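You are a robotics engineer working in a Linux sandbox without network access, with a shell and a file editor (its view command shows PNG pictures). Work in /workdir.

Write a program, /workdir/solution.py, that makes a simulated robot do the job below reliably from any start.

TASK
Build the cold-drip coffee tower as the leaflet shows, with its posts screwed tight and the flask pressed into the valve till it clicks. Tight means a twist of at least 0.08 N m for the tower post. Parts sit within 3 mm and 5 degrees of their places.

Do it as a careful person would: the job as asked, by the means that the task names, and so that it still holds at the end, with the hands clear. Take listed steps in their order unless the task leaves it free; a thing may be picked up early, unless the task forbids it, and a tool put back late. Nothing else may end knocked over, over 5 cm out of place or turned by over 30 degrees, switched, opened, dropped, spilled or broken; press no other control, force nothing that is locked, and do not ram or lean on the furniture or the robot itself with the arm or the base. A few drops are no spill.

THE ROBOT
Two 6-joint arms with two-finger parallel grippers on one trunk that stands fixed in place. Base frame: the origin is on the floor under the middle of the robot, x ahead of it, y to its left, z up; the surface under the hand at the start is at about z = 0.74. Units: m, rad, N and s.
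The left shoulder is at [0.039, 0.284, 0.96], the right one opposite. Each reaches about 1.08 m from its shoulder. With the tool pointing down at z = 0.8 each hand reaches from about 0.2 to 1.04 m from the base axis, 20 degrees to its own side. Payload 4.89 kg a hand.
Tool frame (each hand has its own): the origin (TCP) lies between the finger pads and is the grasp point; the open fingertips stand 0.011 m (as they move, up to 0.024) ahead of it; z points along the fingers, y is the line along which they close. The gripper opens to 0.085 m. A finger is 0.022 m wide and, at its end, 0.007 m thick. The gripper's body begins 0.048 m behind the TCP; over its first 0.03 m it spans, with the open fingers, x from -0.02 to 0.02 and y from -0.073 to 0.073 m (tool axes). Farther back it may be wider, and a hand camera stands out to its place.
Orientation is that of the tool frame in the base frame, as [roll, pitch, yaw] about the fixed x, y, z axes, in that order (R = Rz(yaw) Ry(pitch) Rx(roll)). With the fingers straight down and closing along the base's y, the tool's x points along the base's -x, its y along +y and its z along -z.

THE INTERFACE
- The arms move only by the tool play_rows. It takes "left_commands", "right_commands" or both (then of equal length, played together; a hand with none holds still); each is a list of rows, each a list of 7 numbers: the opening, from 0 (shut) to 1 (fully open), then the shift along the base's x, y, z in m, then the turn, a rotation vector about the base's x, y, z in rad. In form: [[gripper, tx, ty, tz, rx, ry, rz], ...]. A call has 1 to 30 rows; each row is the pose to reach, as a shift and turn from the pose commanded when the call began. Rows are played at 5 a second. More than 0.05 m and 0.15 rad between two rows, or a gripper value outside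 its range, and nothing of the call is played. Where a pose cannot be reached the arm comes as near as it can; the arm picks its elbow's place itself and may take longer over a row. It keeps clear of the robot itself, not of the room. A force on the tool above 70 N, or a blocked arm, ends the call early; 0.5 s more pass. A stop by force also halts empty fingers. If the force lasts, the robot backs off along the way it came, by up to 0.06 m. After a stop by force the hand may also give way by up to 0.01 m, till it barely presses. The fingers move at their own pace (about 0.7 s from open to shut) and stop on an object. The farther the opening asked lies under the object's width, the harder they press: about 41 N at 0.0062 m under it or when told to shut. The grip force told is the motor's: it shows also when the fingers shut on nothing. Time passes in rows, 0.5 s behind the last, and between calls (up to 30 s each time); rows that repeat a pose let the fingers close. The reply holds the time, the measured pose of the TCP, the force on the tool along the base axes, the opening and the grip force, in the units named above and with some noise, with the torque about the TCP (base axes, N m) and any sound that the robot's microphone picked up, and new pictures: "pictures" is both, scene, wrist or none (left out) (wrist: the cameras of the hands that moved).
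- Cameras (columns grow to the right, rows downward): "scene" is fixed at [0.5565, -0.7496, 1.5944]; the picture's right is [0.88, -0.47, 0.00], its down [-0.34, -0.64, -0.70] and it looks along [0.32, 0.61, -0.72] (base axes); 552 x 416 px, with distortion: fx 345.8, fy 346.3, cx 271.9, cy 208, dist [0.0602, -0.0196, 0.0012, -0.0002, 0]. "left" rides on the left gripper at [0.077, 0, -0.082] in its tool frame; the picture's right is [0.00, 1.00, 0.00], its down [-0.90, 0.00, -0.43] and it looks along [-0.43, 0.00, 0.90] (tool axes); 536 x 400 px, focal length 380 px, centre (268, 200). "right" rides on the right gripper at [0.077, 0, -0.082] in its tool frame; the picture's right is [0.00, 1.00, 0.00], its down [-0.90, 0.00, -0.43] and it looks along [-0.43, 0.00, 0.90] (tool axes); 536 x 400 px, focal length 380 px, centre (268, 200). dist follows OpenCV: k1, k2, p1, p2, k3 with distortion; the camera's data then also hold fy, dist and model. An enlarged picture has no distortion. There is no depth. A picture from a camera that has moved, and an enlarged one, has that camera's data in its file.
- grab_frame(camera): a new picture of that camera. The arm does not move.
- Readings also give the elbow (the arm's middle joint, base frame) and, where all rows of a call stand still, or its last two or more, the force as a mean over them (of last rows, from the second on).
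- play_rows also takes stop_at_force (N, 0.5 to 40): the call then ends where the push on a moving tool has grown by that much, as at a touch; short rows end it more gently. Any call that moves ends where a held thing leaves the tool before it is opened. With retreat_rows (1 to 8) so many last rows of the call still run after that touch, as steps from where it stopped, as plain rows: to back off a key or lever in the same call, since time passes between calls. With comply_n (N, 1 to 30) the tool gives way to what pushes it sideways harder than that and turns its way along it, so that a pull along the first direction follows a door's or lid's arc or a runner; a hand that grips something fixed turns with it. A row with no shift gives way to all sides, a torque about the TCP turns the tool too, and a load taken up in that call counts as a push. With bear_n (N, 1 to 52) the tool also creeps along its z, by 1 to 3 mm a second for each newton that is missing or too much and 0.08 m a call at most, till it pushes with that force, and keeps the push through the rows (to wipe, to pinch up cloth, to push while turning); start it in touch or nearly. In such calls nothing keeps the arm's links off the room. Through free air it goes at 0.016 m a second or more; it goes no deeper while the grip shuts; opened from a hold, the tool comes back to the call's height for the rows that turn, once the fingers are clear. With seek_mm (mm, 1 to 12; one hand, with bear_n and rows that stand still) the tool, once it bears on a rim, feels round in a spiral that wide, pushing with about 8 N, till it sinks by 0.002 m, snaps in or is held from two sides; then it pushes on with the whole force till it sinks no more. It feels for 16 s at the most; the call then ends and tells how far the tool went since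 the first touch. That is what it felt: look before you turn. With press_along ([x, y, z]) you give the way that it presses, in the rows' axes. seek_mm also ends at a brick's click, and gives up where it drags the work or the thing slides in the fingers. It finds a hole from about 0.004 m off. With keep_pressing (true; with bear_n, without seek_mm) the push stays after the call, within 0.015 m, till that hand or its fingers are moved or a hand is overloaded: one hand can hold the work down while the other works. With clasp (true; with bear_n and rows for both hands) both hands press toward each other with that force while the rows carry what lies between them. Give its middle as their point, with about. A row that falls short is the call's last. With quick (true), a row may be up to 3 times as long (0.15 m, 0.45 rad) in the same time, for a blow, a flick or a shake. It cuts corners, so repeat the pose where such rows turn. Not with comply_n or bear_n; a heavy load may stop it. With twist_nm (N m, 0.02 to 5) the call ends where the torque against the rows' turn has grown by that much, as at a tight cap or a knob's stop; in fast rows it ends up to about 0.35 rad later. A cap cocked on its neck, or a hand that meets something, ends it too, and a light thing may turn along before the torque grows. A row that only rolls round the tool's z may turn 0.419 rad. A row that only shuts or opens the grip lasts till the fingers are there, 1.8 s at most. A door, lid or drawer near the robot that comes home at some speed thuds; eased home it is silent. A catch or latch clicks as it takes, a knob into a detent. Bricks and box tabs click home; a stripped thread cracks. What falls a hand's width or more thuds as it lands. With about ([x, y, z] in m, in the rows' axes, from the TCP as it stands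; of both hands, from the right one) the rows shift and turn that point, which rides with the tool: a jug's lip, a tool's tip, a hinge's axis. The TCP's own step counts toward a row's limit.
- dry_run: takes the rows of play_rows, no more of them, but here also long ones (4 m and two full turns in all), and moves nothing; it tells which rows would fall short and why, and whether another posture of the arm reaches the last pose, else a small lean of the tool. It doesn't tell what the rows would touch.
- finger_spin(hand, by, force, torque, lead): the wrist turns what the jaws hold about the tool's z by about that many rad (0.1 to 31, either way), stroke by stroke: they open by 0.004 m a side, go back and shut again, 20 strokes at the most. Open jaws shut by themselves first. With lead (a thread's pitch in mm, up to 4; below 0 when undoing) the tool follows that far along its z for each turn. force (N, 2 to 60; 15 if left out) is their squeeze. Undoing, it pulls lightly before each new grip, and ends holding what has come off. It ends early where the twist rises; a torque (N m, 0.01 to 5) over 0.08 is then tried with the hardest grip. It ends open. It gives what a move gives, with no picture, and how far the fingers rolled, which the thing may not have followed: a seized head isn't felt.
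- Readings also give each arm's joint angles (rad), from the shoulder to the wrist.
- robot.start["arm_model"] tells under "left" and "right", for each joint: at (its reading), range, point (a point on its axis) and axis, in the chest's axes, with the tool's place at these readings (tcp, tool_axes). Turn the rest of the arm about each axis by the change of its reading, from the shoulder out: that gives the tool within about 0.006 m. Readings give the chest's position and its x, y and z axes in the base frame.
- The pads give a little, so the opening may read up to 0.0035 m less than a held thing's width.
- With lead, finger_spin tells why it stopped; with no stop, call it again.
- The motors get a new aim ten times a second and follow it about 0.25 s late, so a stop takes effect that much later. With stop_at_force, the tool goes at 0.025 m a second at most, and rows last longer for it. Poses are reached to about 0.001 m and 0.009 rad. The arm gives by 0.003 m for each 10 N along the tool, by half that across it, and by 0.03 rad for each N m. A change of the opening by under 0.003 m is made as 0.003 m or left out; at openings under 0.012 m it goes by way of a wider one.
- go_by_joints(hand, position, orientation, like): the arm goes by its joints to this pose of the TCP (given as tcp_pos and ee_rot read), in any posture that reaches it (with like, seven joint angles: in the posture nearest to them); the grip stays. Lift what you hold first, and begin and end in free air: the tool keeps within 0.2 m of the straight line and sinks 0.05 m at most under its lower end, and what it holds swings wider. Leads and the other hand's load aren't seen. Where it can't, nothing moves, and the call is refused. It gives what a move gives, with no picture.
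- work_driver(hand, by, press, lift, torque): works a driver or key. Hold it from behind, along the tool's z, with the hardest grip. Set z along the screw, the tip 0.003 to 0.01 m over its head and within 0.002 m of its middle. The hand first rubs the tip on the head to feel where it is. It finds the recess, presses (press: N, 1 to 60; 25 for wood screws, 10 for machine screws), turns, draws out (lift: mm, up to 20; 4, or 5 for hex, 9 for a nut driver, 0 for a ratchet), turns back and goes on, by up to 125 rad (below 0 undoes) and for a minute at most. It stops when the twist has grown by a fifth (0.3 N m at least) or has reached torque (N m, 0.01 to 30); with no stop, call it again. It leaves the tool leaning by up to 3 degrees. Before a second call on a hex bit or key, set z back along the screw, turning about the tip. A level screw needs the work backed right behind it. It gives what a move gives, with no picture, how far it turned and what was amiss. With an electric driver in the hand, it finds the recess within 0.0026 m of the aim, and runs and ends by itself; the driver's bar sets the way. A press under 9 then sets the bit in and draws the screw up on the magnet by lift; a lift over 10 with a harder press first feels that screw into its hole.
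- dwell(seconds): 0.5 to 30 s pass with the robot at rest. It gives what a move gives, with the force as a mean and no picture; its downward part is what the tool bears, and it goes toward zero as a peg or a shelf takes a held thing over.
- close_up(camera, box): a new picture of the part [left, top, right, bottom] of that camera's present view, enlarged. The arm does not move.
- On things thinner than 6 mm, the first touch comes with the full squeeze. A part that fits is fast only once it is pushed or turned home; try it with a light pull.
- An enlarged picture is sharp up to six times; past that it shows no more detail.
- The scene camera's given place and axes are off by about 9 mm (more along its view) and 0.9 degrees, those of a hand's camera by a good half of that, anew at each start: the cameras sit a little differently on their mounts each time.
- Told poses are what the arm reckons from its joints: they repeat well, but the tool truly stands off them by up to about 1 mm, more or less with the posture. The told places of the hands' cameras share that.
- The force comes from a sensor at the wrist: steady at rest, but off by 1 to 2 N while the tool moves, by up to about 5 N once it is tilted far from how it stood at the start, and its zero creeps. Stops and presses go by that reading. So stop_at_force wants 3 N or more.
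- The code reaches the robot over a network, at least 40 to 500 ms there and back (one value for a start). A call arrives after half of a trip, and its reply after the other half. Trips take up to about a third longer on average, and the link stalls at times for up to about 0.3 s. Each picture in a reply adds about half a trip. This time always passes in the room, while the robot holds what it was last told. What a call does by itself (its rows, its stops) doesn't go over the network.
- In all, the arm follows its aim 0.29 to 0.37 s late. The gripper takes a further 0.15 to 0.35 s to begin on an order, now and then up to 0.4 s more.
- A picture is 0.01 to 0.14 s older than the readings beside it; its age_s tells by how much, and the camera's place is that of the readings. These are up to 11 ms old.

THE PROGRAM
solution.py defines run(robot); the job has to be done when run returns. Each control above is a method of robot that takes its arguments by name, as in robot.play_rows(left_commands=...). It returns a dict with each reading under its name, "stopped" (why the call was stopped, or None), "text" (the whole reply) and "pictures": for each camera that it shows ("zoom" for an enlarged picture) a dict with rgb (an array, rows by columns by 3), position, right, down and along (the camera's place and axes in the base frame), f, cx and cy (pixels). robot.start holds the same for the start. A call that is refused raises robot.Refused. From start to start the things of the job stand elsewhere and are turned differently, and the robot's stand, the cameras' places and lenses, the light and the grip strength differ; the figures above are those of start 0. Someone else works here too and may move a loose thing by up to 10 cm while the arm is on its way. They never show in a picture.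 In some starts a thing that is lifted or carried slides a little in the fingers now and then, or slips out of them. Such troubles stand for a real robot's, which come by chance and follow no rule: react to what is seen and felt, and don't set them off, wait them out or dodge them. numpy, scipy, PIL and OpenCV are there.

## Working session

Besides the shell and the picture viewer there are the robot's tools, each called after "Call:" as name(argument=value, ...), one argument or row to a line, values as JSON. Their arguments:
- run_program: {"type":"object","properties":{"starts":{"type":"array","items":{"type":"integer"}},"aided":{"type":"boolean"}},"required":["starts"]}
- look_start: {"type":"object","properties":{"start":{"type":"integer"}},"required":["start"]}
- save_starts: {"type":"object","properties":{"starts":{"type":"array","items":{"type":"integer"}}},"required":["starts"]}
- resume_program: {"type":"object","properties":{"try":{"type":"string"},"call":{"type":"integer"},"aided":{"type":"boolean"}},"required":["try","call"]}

Start 0 reads:
time_s: 0.0
left_tcp_pos: [0.644, 0.1929, 1.0282]
left_ee_rot: [3.14, 0.0, 3.142]
left_ft_force: [0.0, 0.0, 0.0]
left_ft_torque: [0.0, 0.0, 0.0]
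left_gripper_width: 0.0853
left_grasp_force: 0.0
left_joint angles: [0.155, 0.316, 0.0, 1.497, 1.812, 1.571, 0.155]
left_elbow: [0.1889, 0.393, 1.3639]
right_tcp_pos: [0.5371, -0.2912, 1.0711]
right_ee_rot: [3.142, 0.0, -3.141]
right_ft_force: [0.0, 0.0, 0.0]
right_ft_torque: [0.0, 0.0, 0.0]
right_gripper_width: 0.0853
right_grasp_force: 0.1
right_joint angles: [-0.01, -0.023, 0.0, 1.778, 1.756, 1.571, -0.01]
right_elbow: [0.05, -0.4129, 1.3851]
chest position: [0.0, -0.0, 0.9599]
chest axes: [[1.0, 0.0, 0.0], [0.0, 1.0, 0.0], [0.0, 0.0, 1.0]]
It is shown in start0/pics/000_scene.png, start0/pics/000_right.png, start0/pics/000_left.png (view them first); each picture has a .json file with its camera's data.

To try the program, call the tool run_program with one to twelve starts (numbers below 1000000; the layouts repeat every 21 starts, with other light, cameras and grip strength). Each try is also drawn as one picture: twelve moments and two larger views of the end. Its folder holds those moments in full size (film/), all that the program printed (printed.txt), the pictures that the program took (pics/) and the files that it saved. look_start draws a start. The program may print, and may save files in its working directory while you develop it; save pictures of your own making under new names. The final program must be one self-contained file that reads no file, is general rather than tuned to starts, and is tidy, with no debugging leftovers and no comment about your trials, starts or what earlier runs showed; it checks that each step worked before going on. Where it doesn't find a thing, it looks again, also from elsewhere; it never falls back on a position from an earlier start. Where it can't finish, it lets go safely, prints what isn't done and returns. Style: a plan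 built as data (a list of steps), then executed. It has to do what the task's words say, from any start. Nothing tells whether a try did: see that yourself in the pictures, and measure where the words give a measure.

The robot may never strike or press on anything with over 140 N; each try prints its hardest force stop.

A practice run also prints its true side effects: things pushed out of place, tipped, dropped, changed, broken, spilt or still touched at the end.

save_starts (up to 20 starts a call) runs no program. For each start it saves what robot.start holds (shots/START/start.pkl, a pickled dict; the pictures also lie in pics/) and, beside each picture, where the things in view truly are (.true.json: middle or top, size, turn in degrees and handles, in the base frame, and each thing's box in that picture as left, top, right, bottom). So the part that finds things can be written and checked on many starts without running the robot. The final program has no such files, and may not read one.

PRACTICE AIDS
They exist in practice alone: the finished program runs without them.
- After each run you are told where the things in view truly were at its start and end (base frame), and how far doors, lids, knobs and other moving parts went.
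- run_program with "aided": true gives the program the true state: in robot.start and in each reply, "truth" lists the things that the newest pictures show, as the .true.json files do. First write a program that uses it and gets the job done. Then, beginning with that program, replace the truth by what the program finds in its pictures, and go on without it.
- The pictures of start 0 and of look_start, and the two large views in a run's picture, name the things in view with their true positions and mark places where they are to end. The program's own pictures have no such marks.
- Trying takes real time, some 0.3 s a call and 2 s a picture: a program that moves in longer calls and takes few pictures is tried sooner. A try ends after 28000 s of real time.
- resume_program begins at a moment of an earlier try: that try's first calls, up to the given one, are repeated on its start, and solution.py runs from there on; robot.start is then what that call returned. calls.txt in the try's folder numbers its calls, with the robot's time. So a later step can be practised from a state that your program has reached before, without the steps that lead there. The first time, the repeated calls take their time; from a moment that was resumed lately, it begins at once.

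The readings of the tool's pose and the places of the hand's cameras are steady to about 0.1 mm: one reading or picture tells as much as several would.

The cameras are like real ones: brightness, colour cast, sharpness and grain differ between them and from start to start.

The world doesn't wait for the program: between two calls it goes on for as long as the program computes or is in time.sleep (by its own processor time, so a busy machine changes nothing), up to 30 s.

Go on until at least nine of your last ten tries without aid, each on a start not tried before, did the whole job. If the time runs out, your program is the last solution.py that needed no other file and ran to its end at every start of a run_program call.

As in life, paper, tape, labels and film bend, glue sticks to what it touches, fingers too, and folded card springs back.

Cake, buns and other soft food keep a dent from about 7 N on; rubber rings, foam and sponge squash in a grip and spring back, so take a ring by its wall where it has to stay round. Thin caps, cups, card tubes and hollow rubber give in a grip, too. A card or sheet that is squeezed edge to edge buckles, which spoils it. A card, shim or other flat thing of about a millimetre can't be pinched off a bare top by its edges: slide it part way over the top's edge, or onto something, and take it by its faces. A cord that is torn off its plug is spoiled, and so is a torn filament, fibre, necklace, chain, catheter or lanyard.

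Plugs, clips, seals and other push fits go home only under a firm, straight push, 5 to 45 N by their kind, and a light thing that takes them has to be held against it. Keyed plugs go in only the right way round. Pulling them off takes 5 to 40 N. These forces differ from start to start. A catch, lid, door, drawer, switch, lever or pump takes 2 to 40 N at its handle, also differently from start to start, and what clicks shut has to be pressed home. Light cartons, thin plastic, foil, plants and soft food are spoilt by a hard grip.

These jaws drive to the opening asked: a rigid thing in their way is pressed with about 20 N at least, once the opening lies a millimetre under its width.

```bash
cd /workdir; ls -laR . | head -50; cat start0/pics/*.json; nproc; free -g; python3 -V
```

```text
.:
total 16
drwxr-xr-x  4 agent agent 4096 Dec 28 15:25 .
drwxr-xr-x 22 root  root  4096 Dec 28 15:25 ..
drwxr-xr-x  2 agent agent 4096 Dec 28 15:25 pics
drwxr-xr-x  3 agent agent 4096 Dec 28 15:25 start0

./pics:
total 8
drwxr-xr-x 2 agent agent 4096 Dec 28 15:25 .
drwxr-xr-x 4 agent agent 4096 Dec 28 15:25 ..

./start0:
total 12
drwxr-xr-x 3 agent agent 4096 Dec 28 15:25 .
drwxr-xr-x 4 agent agent 4096 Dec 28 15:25 ..
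drwxr-xr-x 2 agent agent 4096 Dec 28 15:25 pics

./start0/pics:
total 976
drwxr-xr-x 2 agent agent   4096 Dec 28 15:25 .
drwxr-xr-x 3 agent agent   4096 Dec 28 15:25 ..
-rw-r--r-- 1 agent agent    190 Jan  1  1970 000_left.json
-rw-r--r-- 1 agent agent 303856 Jan  1  1970 000_left.png
-rw-r--r-- 1 agent agent    195 Jan  1  1970 000_right.json
-rw-r--r-- 1 agent agent 328329 Jan  1  1970 000_right.png
-rw-r--r-- 1 agent agent    278 Jan  1  1970 000_scene.json
-rw-r--r-- 1 agent agent 336767 Jan  1  1970 000_scene.png
{"position": [0.5662, 0.1936, 1.1094], "right": [0.0008, 1.0, 0.0026], "down": [0.9029, -0.0019, 0.43], "along": [0.43, 0.002, -0.9029], "f": 380.3, "cx": 268.0, "cy": 200.0, "age_s": 0.025}{"position": [0.4603, -0.2914, 1.1527], "right": [0.0001, 1.0, 0.0021], "down": [0.9026, -0.001, 0.4305], "along": [0.4305, 0.0019, -0.9026], "f": 380.3, "cx": 268.0, "cy": 200.0, "age_s": 0.025}{"position": [0.5565, -0.7496, 1.5944], "right": [0.8844, -0.4668, 0.0], "down": [-0.3356, -0.6358, -0.6951], "along": [0.3244, 0.6147, -0.7189], "f": 345.8, "cx": 271.9, "cy": 208.0, "fy": 346.3, "dist": [0.0602, -0.0196, 0.0012, -0.0002, 0], "model": "radial", "age_s": 0.099}2
               total        used        free      shared  buff/cache   available
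Mem:               3           0           3           0           0           3
Swap:              0           0           0
Python 3.13.15
```

View /workdir/start0/pics/000_scene.png

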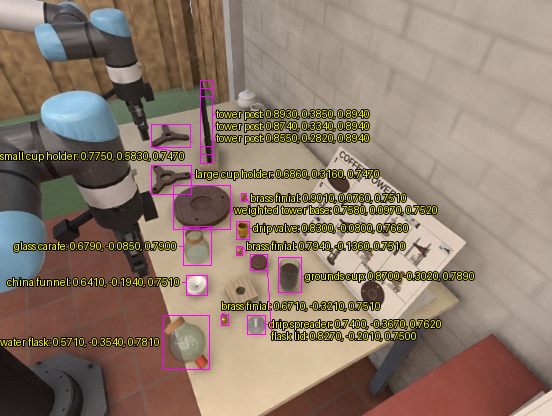

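View /workdir/start0/pics/000_right.png

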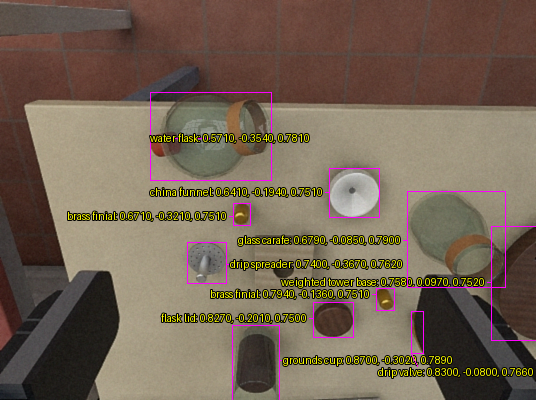

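View /workdir/start0/pics/000_left.png

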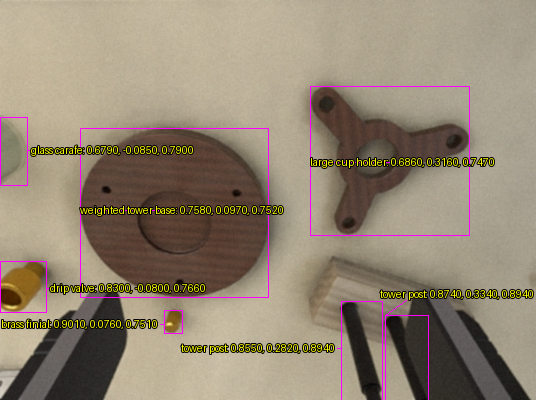

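Call:
save_starts(
  starts=[0,1,2,3,4,5,6,7,8,9,10,11,12,13,14,15,16,17,18,19],
)

```text
shots/0: start.pkl, pics/000_scene.true.json, pics/000_right.true.json, pics/000_left.true.json
shots/1: start.pkl, pics/000_scene.true.json, pics/000_right.true.json, pics/000_left.true.json
shots/2: start.pkl, pics/000_scene.true.json, pics/000_right.true.json, pics/000_left.true.json
shots/3: start.pkl, pics/000_scene.true.json, pics/000_right.true.json, pics/000_left.true.json
shots/4: start.pkl, pics/000_scene.true.json, pics/000_right.true.json, pics/000_left.true.json
shots/5: start.pkl, pics/000_scene.true.json, pics/000_right.true.json, pics/000_left.true.json
shots/6: start.pkl, pics/000_scene.true.json, pics/000_right.true.json, pics/000_left.true.json
shots/7: start.pkl, pics/000_scene.true.json, pics/000_right.true.json, pics/000_left.true.json
shots/8: start.pkl, pics/000_scene.true.json, pics/000_right.true.json, pics/000_left.true.json
shots/9: start.pkl, pics/000_scene.true.json, pics/000_right.true.json, pics/000_left.true.json
shots/10: start.pkl, pics/000_scene.true.json, pics/000_right.true.json, pics/000_left.true.json
shots/11: start.pkl, pics/000_scene.true.json, pics/000_right.true.json, pics/000_left.true.json
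shots/12: start.pkl, pics/000_scene.true.json, pics/000_right.true.json, pics/000_left.true.json
shots/13: start.pkl, pics/000_scene.true.json, pics/000_right.true.json, pics/000_left.true.json
shots/14: start.pkl, pics/000_scene.true.json, pics/000_right.true.json, pics/000_left.true.json
shots/15: start.pkl, pics/000_scene.true.json, pics/000_right.true.json, pics/000_left.true.json
shots/16: start.pkl, pics/000_scene.true.json, pics/000_right.true.json, pics/000_left.true.json
shots/17: start.pkl, pics/000_scene.true.json, pics/000_right.true.json, pics/000_left.true.json
shots/18: start.pkl, pics/000_scene.true.json, pics/000_right.true.json, pics/000_left.true.json
shots/19: start.pkl, pics/000_scene.true.json, pics/000_right.true.json, pics/000_left.true.json
```

Call:
look_start(
  start=1,
)

```text
time_s: 0.0
left_tcp_pos: [0.6562, 0.2634, 1.0865]
left_ee_rot: [-3.141, 0.0, -3.138]
left_ft_force: [0.0, 0.0, 0.0]
left_ft_torque: [0.0, 0.0, 0.0]
left_gripper_width: 0.0853
left_grasp_force: 0.0
left_joint angles: [0.037, 0.267, 0.0, 1.41, 1.676, 1.571, 0.04]
left_elbow: [0.1719, 0.409, 1.37]
right_tcp_pos: [0.6705, -0.2095, 1.0287]
right_ee_rot: [3.141, 0.001, -3.142]
right_ft_force: [0.0, 0.0, 0.0]
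right_ft_torque: [0.0, 0.0, 0.0]
right_gripper_width: 0.0853
right_grasp_force: 0.0
right_joint angles: [0.124, 0.36, 0.0, 1.436, 1.798, 1.571, 0.124]
right_elbow: [0.2069, -0.395, 1.3578]
chest position: [-0.0, 0.0, 0.96]
chest axes: [[1.0, -0.0004, 0.0], [0.0004, 1.0, 0.0], [0.0, 0.0, 1.0]]
pictures: runs/002_start1/pics/000_scene.png, runs/002_start1/pics/000_right.png, runs/002_start1/pics/000_left.png
```

```bash
cd /workdir; ls -R shots/0 runs; cat shots/0/pics/000_scene.true.json; echo; python3 -c "
import pickle
s=pickle.load(open('shots/0/start.pkl','rb'))
for k,v in s.items():
    if k=='pictures': 
        for c,p in v.items(): print(c,{a:(b if a!='rgb' else b.shape) for a,b in p.items()})
    else: print(k,repr(v))
"; pip list 2>/dev/null
```

```text
runs:
002_start1

runs/002_start1:
pics

runs/002_start1/pics:
000_left.json
000_left.png
000_right.json
000_right.png
000_scene.json
000_scene.png

shots/0:
pics
start.pkl

shots/0/pics:
000_left.json
000_left.png
000_left.true.json
000_right.json
000_right.png
000_right.true.json
000_scene.json
000_scene.png
000_scene.true.json
{"time_s": 0.0, "things": [{"name": "weighted tower base", "centre": [0.758, 0.097, 0.752], "size": [0.192, 0.192, 0.024], "yaw": -92.0, "tilt": 0, "foot_top_z": [0.74, 0.764], "box": [173, 185, 230, 229]}, {"name": "brass finial", "centre": [0.671, -0.321, 0.751], "size": [0.018, 0.018, 0.023], "yaw": -32.0, "tilt": 0, "foot_top_z": [0.74, 0.763], "box": [221, 314, 228, 325]}, {"name": "brass finial", "centre": [0.794, -0.136, 0.751], "size": [0.018, 0.018, 0.023], "yaw": 18.0, "tilt": 0, "foot_top_z": [0.74, 0.763], "box": [236, 246, 242, 255]}, {"name": "brass finial", "centre": [0.901, 0.076, 0.751], "size": [0.018, 0.018, 0.023], "yaw": 0.0, "tilt": 0, "foot_top_z": [0.74, 0.763],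 "box": [241, 193, 246, 201]}, {"name": "large cup holder", "centre": [0.686, 0.316, 0.747], "size": [0.156, 0.139, 0.015], "yaw": 14.0, "tilt": 0, "foot_top_z": [0.74, 0.755], "handles": [[0.679, 0.347, 0.747]], "box": [151, 165, 191, 194]}, {"name": "small cup holder", "centre": [0.775, 0.583, 0.747], "size": [0.156, 0.139, 0.015], "yaw": -3.0, "tilt": 0, "foot_top_z": [0.74, 0.755], "handles": [[0.776, 0.614, 0.747]], "box": [151, 124, 190, 147]}, {"name": "glass carafe", "centre": [0.679, -0.085, 0.79], "size": [0.074, 0.074, 0.1], "yaw": -2.0, "tilt": 0, "foot_top_z": [0.74, 0.84], "handles": [[0.679, -0.085, 0.828]], "box": [183, 226, 211, 265]}, {"name": "china funnel", "centre": [0.641, -0.194, 0.751], "size": [0.054, 0.053, 0.022], "yaw": 35.0, "tilt": 0, "foot_top_z": [0.74, 0.762], "box": [186, 275, 207, 295]}, {"name": "grounds cup", "centre": [0.87, -0.302, 0.789], "size": [0.056, 0.056, 0.098], "yaw": 173.0, "tilt": 0, "foot_top_z": [0.74, 0.838], "box": [278, 257, 301, 292]}, {"name": "drip spreader", "centre": [0.74, -0.367, 0.762], "size": [0.048, 0.048, 0.044], "yaw": -170.0, "tilt": 0, "foot_top_z": [0.74, 0.784], "box": [247, 315, 265, 334]}, {"name": "drip valve", "centre": [0.83, -0.08, 0.766], "size": [0.038, 0.038, 0.052], "yaw": 63.0, "tilt": 0, "foot_top_z": [0.74, 0.792], "box": [236, 221, 249, 239]}, {"name": "flask lid", "centre": [0.827, -0.201, 0.75], "size": [0.052, 0.052, 0.02], "yaw": 26.0, "tilt": 0, "foot_top_z": [0.74, 0.76], "box": [250, 254, 267, 270]}, {"name": "tower post", "centre": [0.893, 0.385, 0.894], "size": [0.018, 0.018, 0.297], "yaw": -110.0, "tilt": 0, "foot_top_z": [0.746, 1.043], "box": [200, 80, 212, 146]}, {"name": "tower post", "centre": [0.874, 0.334, 0.894], "size": [0.018, 0.018, 0.297], "yaw": -110.0, "tilt": 0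, "foot_top_z": [0.746, 1.043], "box": [200, 88, 212, 154]}, {"name": "tower post", "centre": [0.855, 0.282, 0.894], "size": [0.018, 0.018, 0.297], "yaw": -110.0, "tilt": 0, "foot_top_z": [0.746, 1.043], "box": [200, 96, 212, 163]}, {"name": "water flask", "centre": [0.571, -0.354, 0.781], "size": [0.086, 0.086, 0.125], "yaw": -107.0, "tilt": 65, "foot_top_z": [0.706, 0.856], "handles": [[0.556, -0.31, 0.802]], "box": [163, 315, 209, 369]}]}
stopped None
text 'time_s: 0.0\nleft_tcp_pos: [0.644, 0.1929, 1.0282]\nleft_ee_rot: [3.14, 0.0, 3.142]\nleft_ft_force: [0.0, 0.0, 0.0]\nleft_ft_torque: [0.0, 0.0, 0.0]\nleft_gripper_width: 0.0853\nleft_grasp_force: 0.0\nleft_joint angles: [0.155, 0.316, 0.0, 1.497, 1.812, 1.571, 0.155]\nleft_elbow: [0.1889, 0.393, 1.3639]\nright_tcp_pos: [0.5371, -0.2912, 1.0711]\nright_ee_rot: [3.142, 0.0, -3.141]\nright_ft_force: [0.0, 0.0, 0.0]\nright_ft_torque: [0.0, 0.0, 0.0]\nright_gripper_width: 0.0853\nright_grasp_force: 0.1\nright_joint angles: [-0.01, -0.023, 0.0, 1.778, 1.756, 1.571, -0.01]\nright_elbow: [0.05, -0.4129, 1.3851]\nchest position: [0.0, -0.0, 0.9599]\nchest axes: [[1.0, 0.0, 0.0], [0.0, 1.0, 0.0], [0.0, 0.0, 1.0]]'
time_s 0.0
left_tcp_pos [0.644, 0.1929, 1.0282]
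left_ee_rot [3.14, 0.0, 3.142]
left_ft_force [0.0, 0.0, 0.0]
left_ft_torque [0.0, 0.0, 0.0]
left_gripper_width 0.0853
left_grasp_force 0.0
left_joint angles [0.155, 0.316, 0.0, 1.497, 1.812, 1.571, 0.155]
left_elbow [0.1889, 0.393, 1.3639]
right_tcp_pos [0.5371, -0.2912, 1.0711]
right_ee_rot [3.142, 0.0, -3.141]
right_ft_force [0.0, 0.0, 0.0]
right_ft_torque [0.0, 0.0, 0.0]
right_gripper_width 0.0853
right_grasp_force 0.1
right_joint angles [-0.01, -0.023, 0.0, 1.778, 1.756, 1.571, -0.01]
right_elbow [0.05, -0.4129, 1.3851]
chest position [0.0, -0.0, 0.9599]
chest axes [[1.0, 0.0, 0.0], [0.0, 1.0, 0.0], [0.0, 0.0, 1.0]]
scene {'position': array([ 0.5565, -0.7496,  1.5944]), 'right': array([ 0.8844, -0.4668,  0.    ]), 'down': array([-0.3356, -0.6358, -0.6951]), 'along': array([ 0.3244,  0.6147, -0.7189]), 'f': 345.8, 'cx': 271.9, 'cy': 208.0, 'fy': 346.3, 'dist': array([ 0.0602, -0.0196,  0.0012, -0.0002,  0.    ]), 'model': 'radial', 'age_s': 0.099, 'rgb': (416, 552, 3)}
right {'position': array([ 0.4603, -0.2914,  1.1527]), 'right': array([1.0e-04, 1.0e+00, 2.1e-03]), 'down': array([ 0.9026, -0.001 ,  0.4305]), 'along': array([ 0.4305,  0.0019, -0.9026]), 'f': 380.3, 'cx': 268.0, 'cy': 200.0, 'age_s': 0.025, 'rgb': (400, 536, 3)}
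left {'position': array([0.5662, 0.1936, 1.1094]), 'right': array([8.0e-04, 1.0e+00, 2.6e-03]), 'down': array([ 0.9029, -0.0019,  0.43  ]), 'along': array([ 0.43  ,  0.002 , -0.9029]), 'f': 380.3, 'cx': 268.0, 'cy': 200.0, 'age_s': 0.025, 'rgb': (400, 536, 3)}
arm_model {'left': {'at': [0.15551, 0.31521, 0.0, 1.49679, 1.81165, 1.57167, 0.15481], 'range': [[-2.96706, 2.96706], [-1.65806, 1.95477], [0.0, 0.0], [0.03491, 2.86234], [-1.15192, 4.76475], [-2.96706, 2.96706], [-3.05433, 3.05433]], 'point': [[0.06, 0.42, 0.0], [0.0386, 0.2837, 0.0], [0.0386, 0.2837, 0.0], [0.1891, 0.3927, 0.4041], [0.5652, 0.3337, 0.3104], [0.5455, 0.2082, 0.3104], [0.6442, 0.1928, 0.2103]], 'axis': [[0.0, 0.0, -1.0], [0.1549, 0.9879, 0.0], [0.0, 0.0, 0.0], [0.1549, 0.9879, 0.0], [-0.1549, -0.9879, 0.0], [0.9879, -0.1549, -0.0005], [0.0004, -0.0009, 1.0]], 'slides': [False, False, False, False, False, False, False], 'tcp': [0.6442, 0.193, 0.0683], 'tool_axes': [[-1.0, 0.0006, 0.0004], [0.0006, 1.0, 0.0009], [-0.0004, 0.0009, -1.0]]}, 'right': {'at': [-0.011, -0.02286, 0.0, 1.77867, 1.7558, 1.5708, -0.011], 'range': [[-2.96706, 2.96706], [-1.65806, 1.95477], [0.0, 0.0], [0.03491, 2.86234], [-1.15192, 4.76475], [-2.96706, 2.96706], [-3.05433, 3.05433]], 'point': [[0.06, -0.42, 0.0], [0.0615, -0.282, 0.0], [0.0615, -0.282, 0.0], [0.0503, -0.4129, 0.4249], [0.4356, -0.4172, 0.3528], [0.437, -0.2902, 0.3528], [0.537, -0.2913, 0.2528]], 'axis': [[0.0, 0.0, 1.0], [0.0111, 0.9999, 0.0], [0.0, 0.0, 0.0], [0.0111, 0.9999, 0.0], [-0.0111, -0.9999, 0.0], [-0.9999, 0.0111, -0.0002], [0.0002, 0.0, -1.0]], 'slides': [False, False, False, False, False, False, False], 'tcp': [0.5371, -0.2913, 0.1108], 'tool_axes': [[-1.0, 0.0001, -0.0002], [0.0001, 1.0, 0.0], [0.0002, 0.0, -1.0]]}}
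```

View /workdir/runs/002_start1/pics/000_scene.png

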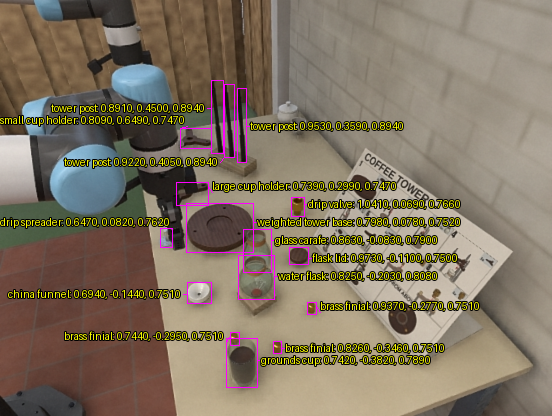

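```bash
cd /workdir; mkdir -p v; python3 -c "
import pickle,numpy as np
from PIL import Image
ims=[pickle.load(open(f'shots/{s}/start.pkl','rb'))['pictures']['scene']['rgb'] for s in range(20)]
for k in range(0,20,9):
    sub=ims[k:k+9]
    while len(sub)<9: sub.append(ims[0]*0)
    Image.fromarray(np.vstack([np.hstack(sub[i:i+3]) for i in (0,3,6)])).save(f'v/scenes{k}.png')
"
```

```text
(no output)
```

View /workdir/v/scenes0.png

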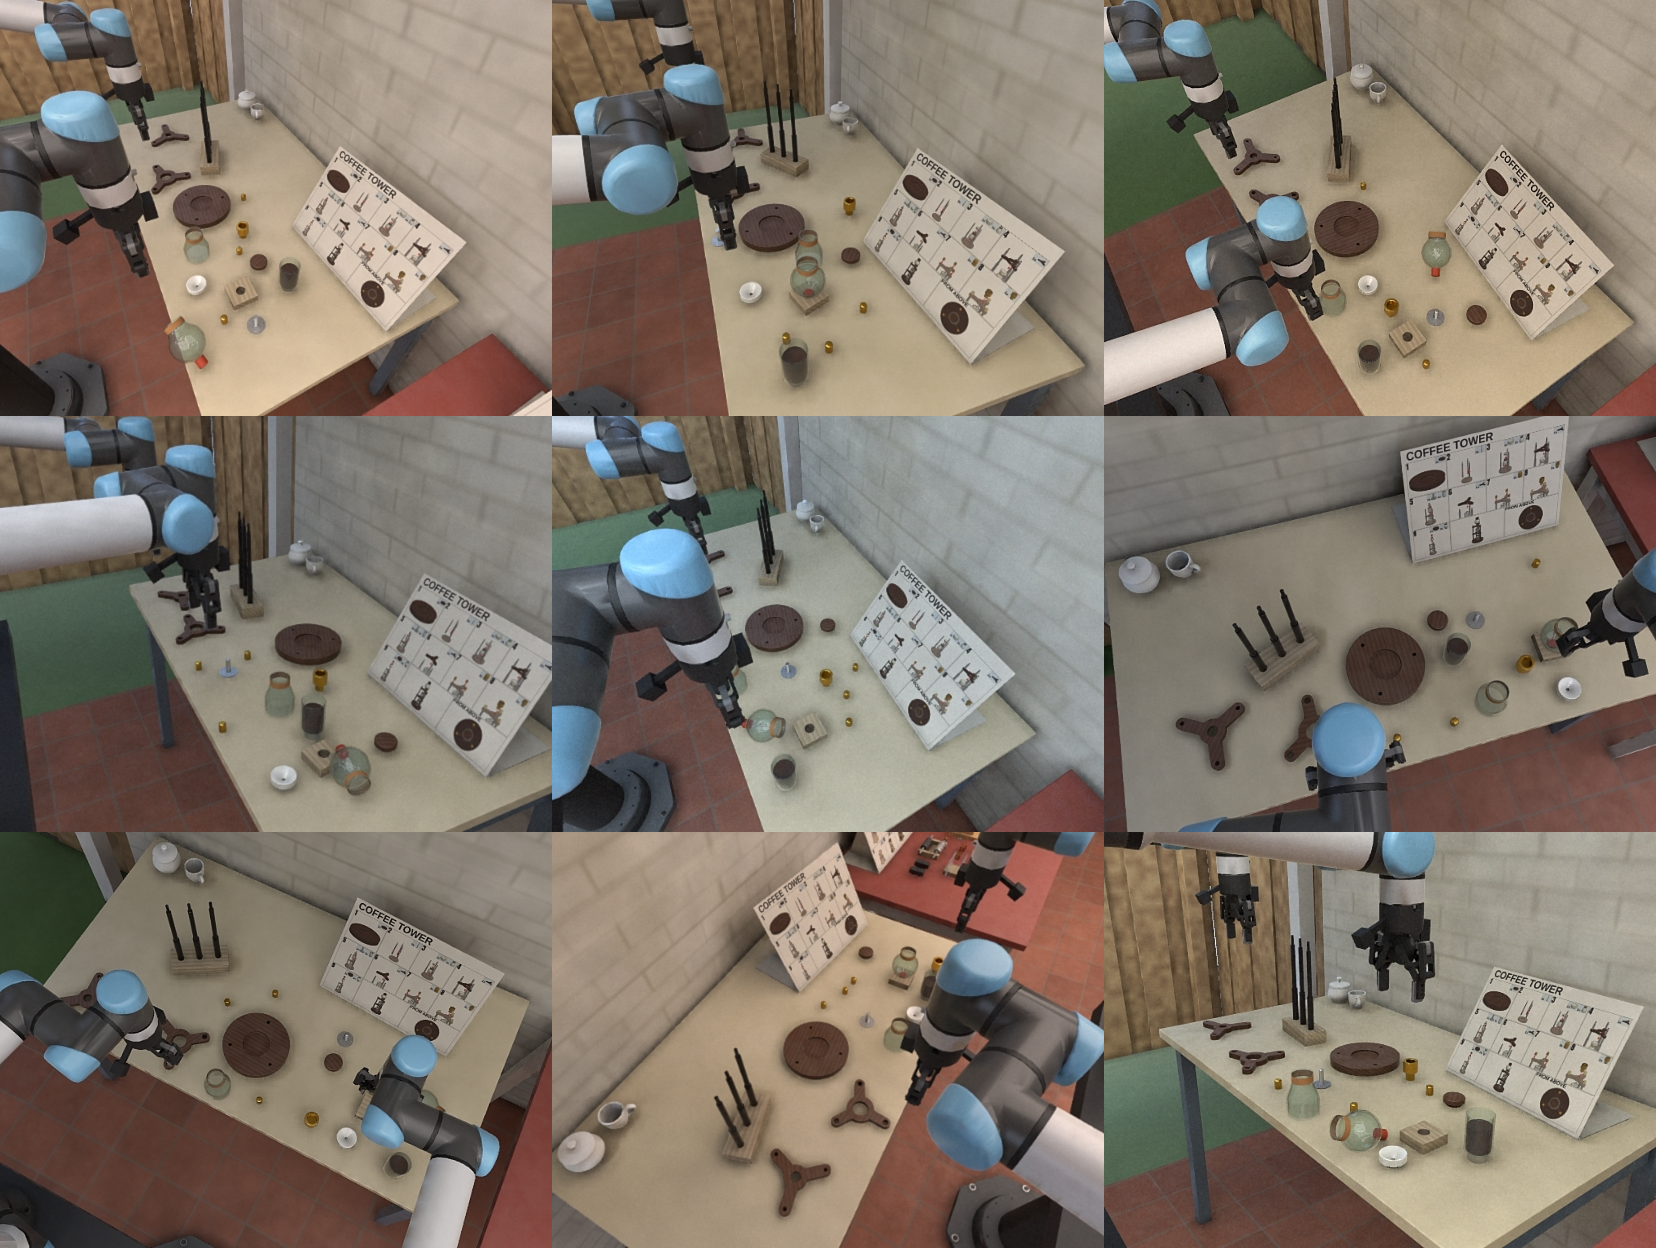

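View /workdir/v/scenes9.png

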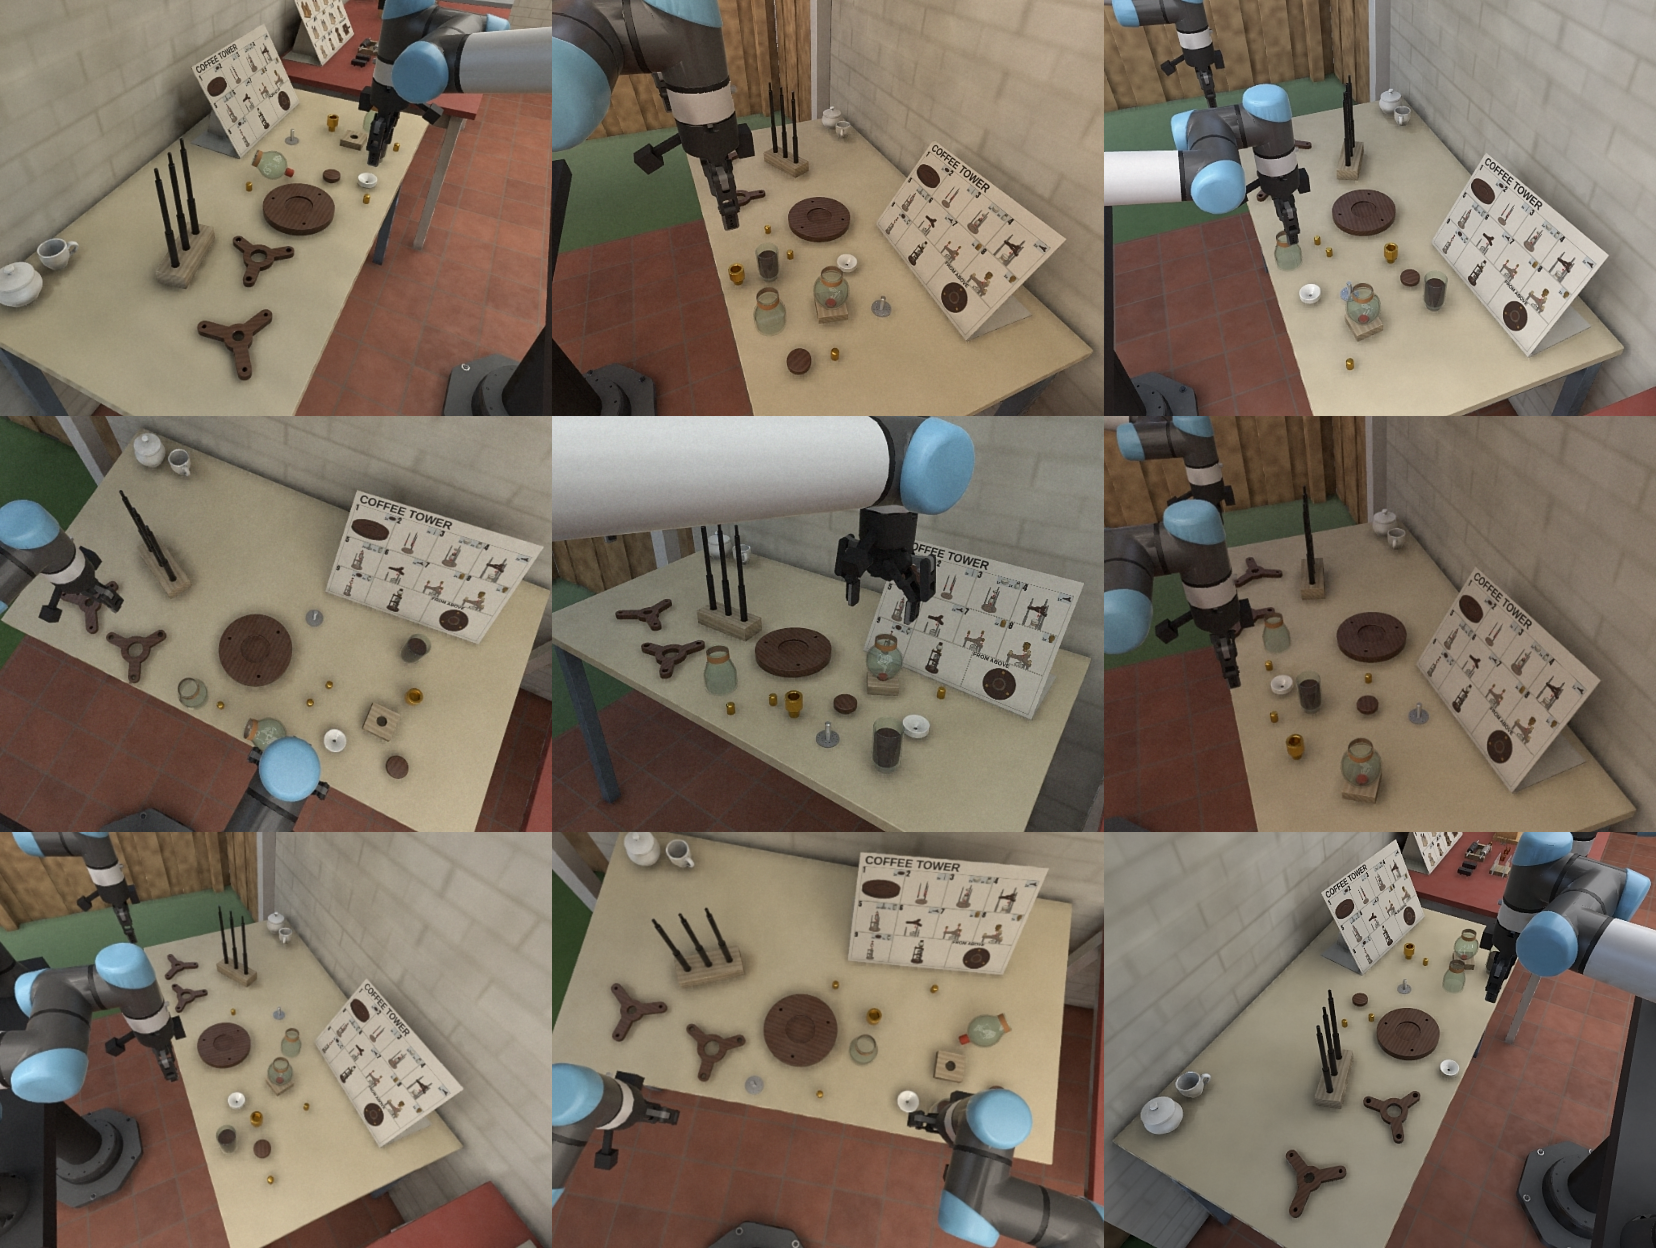

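```bash
cd /workdir; cat > base_lib.py <<'E'
import numpy as np, time, pickle
from scipy.spatial.transform import Rotation as Rot
from PIL import Image
def Rm(rpy): return Rot.from_euler('xyz', rpy).as_matrix()
def Rz(a): return Rot.from_euler('z', a).as_matrix()
def Ry(a): return Rot.from_euler('y', a).as_matrix()
def Rx(a): return Rot.from_euler('x', a).as_matrix()
DOWN = np.diag([-1., 1., -1.])
class Arm:
    def __init__(s, robot, name):
        s.r, s.n = robot, name
        s.last = robot.start
        s.p = np.array(robot.start[name+'_tcp_pos']); s.R = Rm(robot.start[name+'_ee_rot']); s.g = min(1., robot.start[name+'_gripper_width']/0.085)
    def meas(s):
        return np.array(s.last[s.n+'_tcp_pos']), Rm(s.last[s.n+'_ee_rot'])
    def go(s, p=None, R=None, g=None, step=0.04, rstep=0.13, hold=0, **kw):
        p = s.p if p is None else np.array(p, float); R = s.R if R is None else R
        if g is not None: s.g = g
        d = p - s.p; rv = Rot.from_matrix(R @ s.R.T).as_rotvec()
        n = max(1, int(np.ceil(max(np.linalg.norm(d)/step, np.linalg.norm(rv)/rstep))))
        fr = [(i+1)/n for i in range(n)] + [1.]*hold
        f0 = 0
        while fr:
            ch, fr = fr[:30], fr[30:]
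            rows = [[s.g, *(d*(f-f0)), *(rv*(f-f0))] for f in ch]
            s.last = s.r.play_rows(**{s.n+'_commands': [[float(x) for x in r] for r in rows]}, **kw)
            f0 = ch[-1]
            if s.last['stopped']:
                s.p, s.R = s.meas(); return s.last
        s.p, s.R = p, R
        return s.last
def save(pic, name):
    Image.fromarray(pic['rgb']).save(name+'.png'); pickle.dump(pic, open(name+'.pkl','wb'))
E
cat > exp1.py <<'E'
def run(robot):
    R = Arm(robot,'right')
    r = R.go([0.80,-0.25,1.08], Ry(-0.6)@DOWN, pictures='wrist')
    print(r['text']); print([k for k in r]); print(r.get('truth'))
    save(r['pictures']['right'],'leaf')
    for j in range(3):
        for i in range(4):
            z = robot.close_up(camera='right', box=[i*134, j*133, (i+1)*134, (j+1)*133])
            save(z['pictures']['zoom'], f'leaf_{j}_{i}')
    print(z['text'], {k:v for k,v in z['pictures']['zoom'].items() if k!='rgb'}, z['pictures']['zoom']['rgb'].shape)
E
cat base_lib.py exp1.py > solution.py
```

```text
(no output)
```

Call:
run_program(
  starts=[0],
  aided=true,
)

```text
start 0: the program ran to its end; ended at 6 s after 13 calls; force stops 0; side effects: none; picture: runs/003_start0/film.png
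truly, at the start (base frame, m): weighted tower base middle [0.758, 0.097, 0.752], turned -92.0 degrees; brass finial middle [0.671, -0.321, 0.751], turned -32.0 degrees; brass finial middle [0.794, -0.136, 0.751], turned 18.0 degrees; brass finial middle [0.901, 0.076, 0.751], turned 0.0 degrees; large cup holder middle [0.686, 0.316, 0.747], turned 14.0 degrees; small cup holder middle [0.775, 0.583, 0.747], turned -3.0 degrees; glass carafe middle [0.679, -0.085, 0.79], turned -2.0 degrees; china funnel middle [0.641, -0.194, 0.751], turned 35.0 degrees; grounds cup middle [0.87, -0.302, 0.789], turned 173.0 degrees; drip spreader middle [0.74, -0.367, 0.762], turned -170.0 degrees; drip valve middle [0.83, -0.08, 0.766], turned 63.0 degrees; flask lid middle [0.827, -0.201, 0.75], turned 26.0 degrees; tower post middle [0.893, 0.385, 0.894], turned -110.0 degrees; tower post middle [0.874, 0.334, 0.894], turned -110.0 degrees; tower post middle [0.855, 0.282, 0.894], turned -110.0 degrees; water flask middle [0.571, -0.354, 0.781], turned -107.0 degrees
truly, at the end (base frame, m): weighted tower base middle [0.758, 0.097, 0.752], turned -92.0 degrees; brass finial middle [0.671, -0.321, 0.751], turned -32.0 degrees; brass finial middle [0.794, -0.136, 0.751], turned 18.0 degrees; brass finial middle [0.901, 0.076, 0.751], turned 0.0 degrees; large cup holder middle [0.686, 0.316, 0.747], turned 14.0 degrees; glass carafe middle [0.679, -0.085, 0.79], turned -2.0 degrees; china funnel middle [0.641, -0.194, 0.751], turned 35.0 degrees; grounds cup middle [0.87, -0.302, 0.789], turned 173.0 degrees; drip spreader middle [0.74, -0.367, 0.762], turned -170.0 degrees; drip valve middle [0.83, -0.08, 0.766], turned 63.0 degrees; flask lid middle [0.827, -0.201,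 0.75], turned 26.0 degrees; tower post middle [0.893, 0.385, 0.894], turned -110.0 degrees; tower post middle [0.874, 0.334, 0.894], turned -110.0 degrees; tower post middle [0.855, 0.282, 0.894], turned -110.0 degrees; water flask middle [0.571, -0.354, 0.781], turned -107.0 degrees; flask block middle [0.74, -0.27, 0.752], turned -90.0 degrees
ilt': 0, 'foot_top_z': [0.74, 0.763]}, {'name': 'brass finial', 'centre': [0.794, -0.136, 0.751], 'size': [0.018, 0.018, 0.023], 'yaw': 18.0, 'tilt': 0, 'foot_top_z': [0.74, 0.763]}, {'name': 'brass finial', 'centre': [0.901, 0.076, 0.751], 'size': [0.018, 0.018, 0.023], 'yaw': 0.0, 'tilt': 0, 'foot_top_z': [0.74, 0.763]}, {'name': 'large cup holder', 'centre': [0.686, 0.316, 0.747], 'size': [0.156, 0.139, 0.015], 'yaw': 14.0, 'tilt': 0, 'foot_top_z': [0.74, 0.755], 'handles': [[0.679, 0.347, 0.747]]}, {'name': 'small cup holder', 'centre': [0.775, 0.583, 0.747], 'size': [0.156, 0.139, 0.015], 'yaw': -3.0, 'tilt': 0, 'foot_top_z': [0.74, 0.755], 'handles': [[0.776, 0.614, 0.747]]}, {'name': 'glass carafe', 'centre': [0.679, -0.085, 0.79], 'size': [0.074, 0.074, 0.1], 'yaw': -2.0, 'tilt': 0, 'foot_top_z': [0.74, 0.84], 'handles': [[0.679, -0.085, 0.828]]}, {'name': 'china funnel', 'centre': [0.641, -0.194, 0.751], 'size': [0.054, 0.053, 0.022], 'yaw': 35.0, 'tilt': 0, 'foot_top_z': [0.74, 0.762]}, {'name': 'grounds cup', 'centre': [0.87, -0.302, 0.789], 'size': [0.056, 0.056, 0.098], 'yaw': 173.0, 'tilt': 0, 'foot_top_z': [0.74, 0.838]}, {'name': 'drip spreader', 'centre': [0.74, -0.367, 0.762], 'size': [0.048, 0.048, 0.044], 'yaw': -170.0, 'tilt': 0, 'foot_top_z': [0.74, 0.784]}, {'name': 'drip valve', 'centre': [0.83, -0.08, 0.766], 'size': [0.038, 0.038, 0.052], 'yaw': 63.0, 'tilt': 0, 'foot_top_z': [0.74, 0.792]}, {'name': 'flask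 lid', 'centre': [0.827, -0.201, 0.75], 'size': [0.052, 0.052, 0.02], 'yaw': 26.0, 'tilt': 0, 'foot_top_z': [0.74, 0.76]}, {'name': 'tower post', 'centre': [0.893, 0.385, 0.894], 'size': [0.018, 0.018, 0.297], 'yaw': -110.0, 'tilt': 0, 'foot_top_z': [0.746, 1.043]}, {'name': 'tower post', 'centre': [0.874, 0.334, 0.894], 'size': [0.018, 0.018, 0.297], 'yaw': -110.0, 'tilt': 0, 'foot_top_z': [0.746, 1.043]}, {'name': 'tower post', 'centre': [0.855, 0.282, 0.894], 'size': [0.018, 0.018, 0.297], 'yaw': -110.0, 'tilt': 0, 'foot_top_z': [0.746, 1.043]}, {'name': 'water flask', 'centre': [0.571, -0.354, 0.781], 'size': [0.086, 0.086, 0.125], 'yaw': -107.0, 'tilt': 65, 'foot_top_z': [0.706, 0.856], 'handles': [[0.556, -0.31, 0.802]]}]
3.01 times; it has an f, cx and cy of its own {'position': array([ 0.6904, -0.2501,  1.1044]), 'right': array([0.0029, 1.    , 0.0057]), 'down': array([ 0.5051, -0.0065,  0.8631]), 'along': array([ 8.631e-01,  4.000e-04, -5.051e-01]), 'f': 1143.6, 'cx': -270.0, 'cy': -198.5, 'age_s': 0.047} (400, 536, 3)
```

```bash
cd /workdir; ls runs/003_start0 runs/003_start0/*/; cat runs/003_start0/calls.txt; head -c 1800 runs/003_start0/printed.txt; python3 -c "
import numpy as np
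from PIL import Image
d='runs/003_start0/'
Image.fromarray(np.vstack([np.hstack([np.array(Image.open(d+f'leaf_{j}_{i}.png')) for i in range(4)]) for j in range(3)])).save('v/leaf.png')"
```

```text
runs/003_start0:
calls.txt
film
film.png
leaf.pkl
leaf.png
leaf_0_0.pkl
leaf_0_0.png
leaf_0_1.pkl
leaf_0_1.png
leaf_0_2.pkl
leaf_0_2.png
leaf_0_3.pkl
leaf_0_3.png
leaf_1_0.pkl
leaf_1_0.png
leaf_1_1.pkl
leaf_1_1.png
leaf_1_2.pkl
leaf_1_2.png
leaf_1_3.pkl
leaf_1_3.png
leaf_2_0.pkl
leaf_2_0.png
leaf_2_1.pkl
leaf_2_1.png
leaf_2_2.pkl
leaf_2_2.png
leaf_2_3.pkl
leaf_2_3.png
pics
printed.txt
solution.py

runs/003_start0/film/:
00_0s.png
01_0s.png
02_0s.png
03_5s.png
04_5s.png
05_5s.png
06_5s.png
07_5s.png
08_5s.png
09_6s.png
10_6s.png
11_6s.png

runs/003_start0/pics/:
000_left.json
000_left.png
000_right.json
000_right.png
000_scene.json
000_scene.png
001_right.json
001_right.png
002_zoom.json
002_zoom.png
003_zoom.json
003_zoom.png
004_zoom.json
004_zoom.png
005_zoom.json
005_zoom.png
006_zoom.json
006_zoom.png
007_zoom.json
007_zoom.png
008_zoom.json
008_zoom.png
009_zoom.json
009_zoom.png
010_zoom.json
010_zoom.png
011_zoom.json
011_zoom.png
013_zoom.json
013_zoom.png
014_zoom.json
014_zoom.png
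1 2.1 s play_rows
2 2.4 s close_up
3 2.7 s close_up
4 3.0 s close_up
5 3.3 s close_up
6 3.7 s close_up
7 4.0 s close_up
8 4.3 s close_up
9 4.7 s close_up
10 5.0 s close_up
11 5.3 s close_up
12 5.6 s close_up
13 5.9 s close_up
time_s: 2.1
left_tcp_pos: [0.6439, 0.1929, 1.0283]
left_ee_rot: [3.14, 0.0, 3.142]
left_ft_force: [0.8, 0.4, -0.4]
left_ft_torque: [-0.05, 0.13, 0.01]
left_gripper_width: 0.0853
left_grasp_force: 0.0
left_joint angles: [0.155, 0.316, 0.0, 1.497, 1.812, 1.573, 0.155]
left_elbow: [0.1889, 0.393, 1.3639]
right_tcp_pos: [0.7996, -0.2499, 1.0802]
right_ee_rot: [3.138, 0.593, 3.136]
right_ft_force: [-0.4, 1.3, -0.6]
right_ft_torque: [-0.12, -0.11, -0.11]
right_gripper_width: 0.0853
right_grasp_force: 0.0
right_joint angles: [0.059, 0.386, 0.0, 1.52, 2.499, 1.602, 0.052]
right_elbow: [0.219, -0.404, 1.3539]
right joints allow a turn about the tool's z of: [2.967, -2.967]
chest position: [-0.0001, -0.0, 0.9599]
chest axes: [[1.0, 0.0001, 0.0001], [-0.0001, 1.0, 0.0], [-0.0001, 0.0, 1.0]]
['stopped', 'text', 'time_s', 'left_tcp_pos', 'left_ee_rot', 'left_ft_force', 'left_ft_torque', 'left_gripper_width', 'left_grasp_force', 'left_joint angles', 'left_elbow', 'right_tcp_pos', 'right_ee_rot', 'right_ft_force', 'right_ft_torque', 'right_gripper_width', 'right_grasp_force', 'right_joint angles', 'right_elbow', "right joints allow a turn about the tool's z of", 'chest position', 'chest axes', 'truth', 'pictures']
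[{'name': 'weighted tower base', 'centre': [0.758, 0.097, 0.752], 'size': [0.192, 0.192, 0.024], 'yaw': -92.0, 'tilt': 0, 'foot_top_z': [0.74, 0.764]}, {'name': 'brass finial', 'centre': [0.671, -0.321, 0.751], 'size': [0.018, 0.018, 0.023], 'yaw': -32.0, 'tilt': 0, 'foot_top_z': [0.74, 0.763]}, {'name': 'brass finial', 'centre': [0.794, -0.136, 0.751], 'size': [0.018, 0.018, 0.023], 'yaw': 18.0, 'tilt': 0, 'foot_top_z': [0.74, 0.763]}, {'name': 'brass finial', 'centre': [0.901, 0.076, 0.751], 'size': [0.018, 0.018, 0.023], 'yaw': 0.0, 'tilt': 0, 'foot_top_z': [0.74, 0.763]}
```

View /workdir/runs/003_start0/film.png

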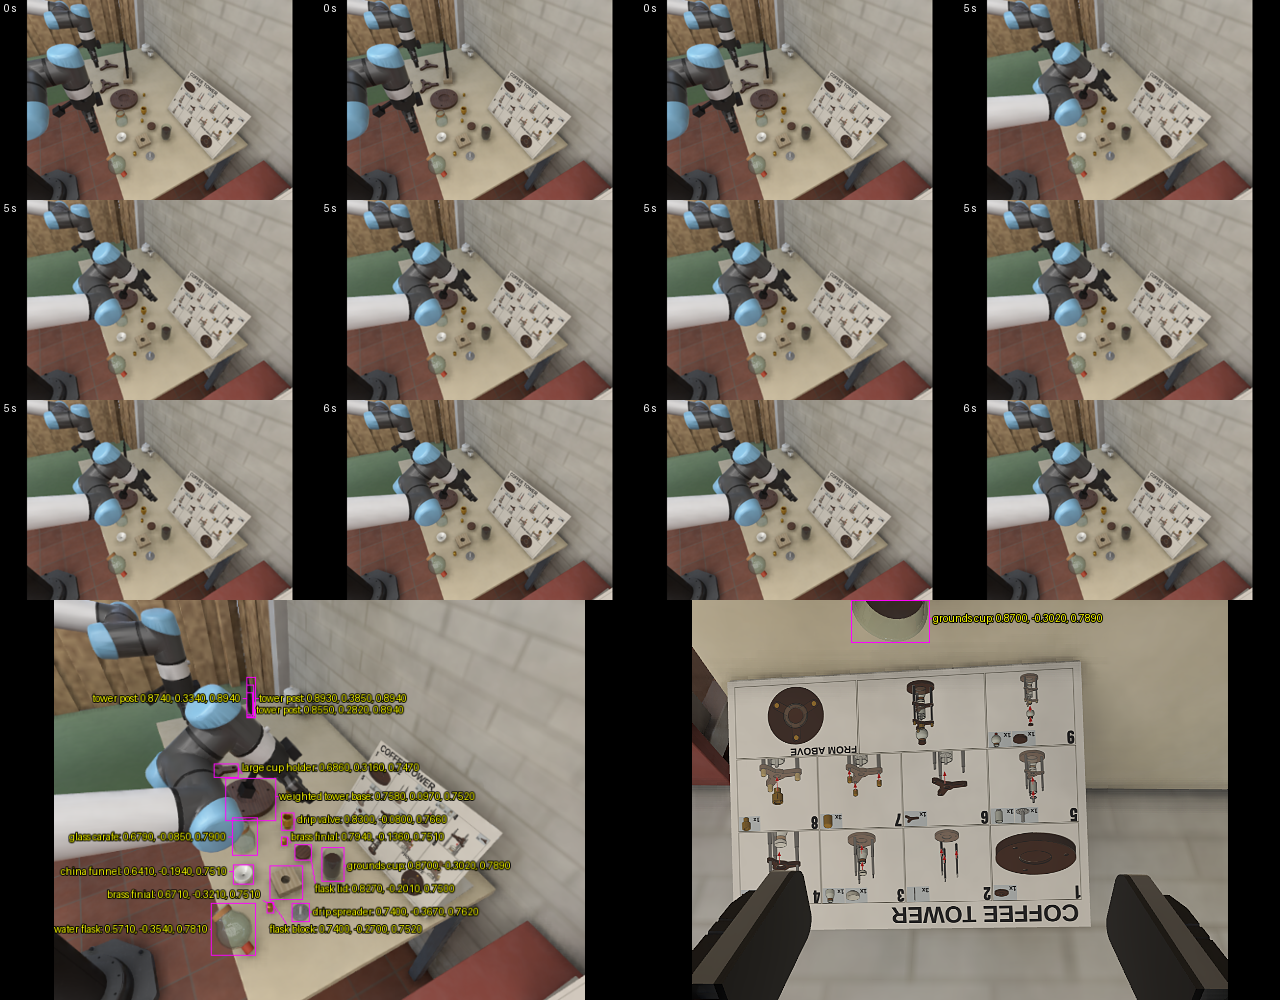

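```bash
cd /workdir; cat > exp1.py <<'E'
def run(robot):
    R = Arm(robot,'right')
    r = R.go([0.84,-0.27,1.08], Ry(-0.72)@DOWN, pictures='wrist')
    save(r['pictures']['right'],'leaf')
    for j in range(5):
        for i in range(6):
            z = robot.close_up(camera='right', box=[i*89, j*66, (i+1)*89, (j+1)*66])
            save(z['pictures']['zoom'], f'leaf_{j}_{i}')
E
cat base_lib.py exp1.py > solution.py
```

```text
(no output)
```

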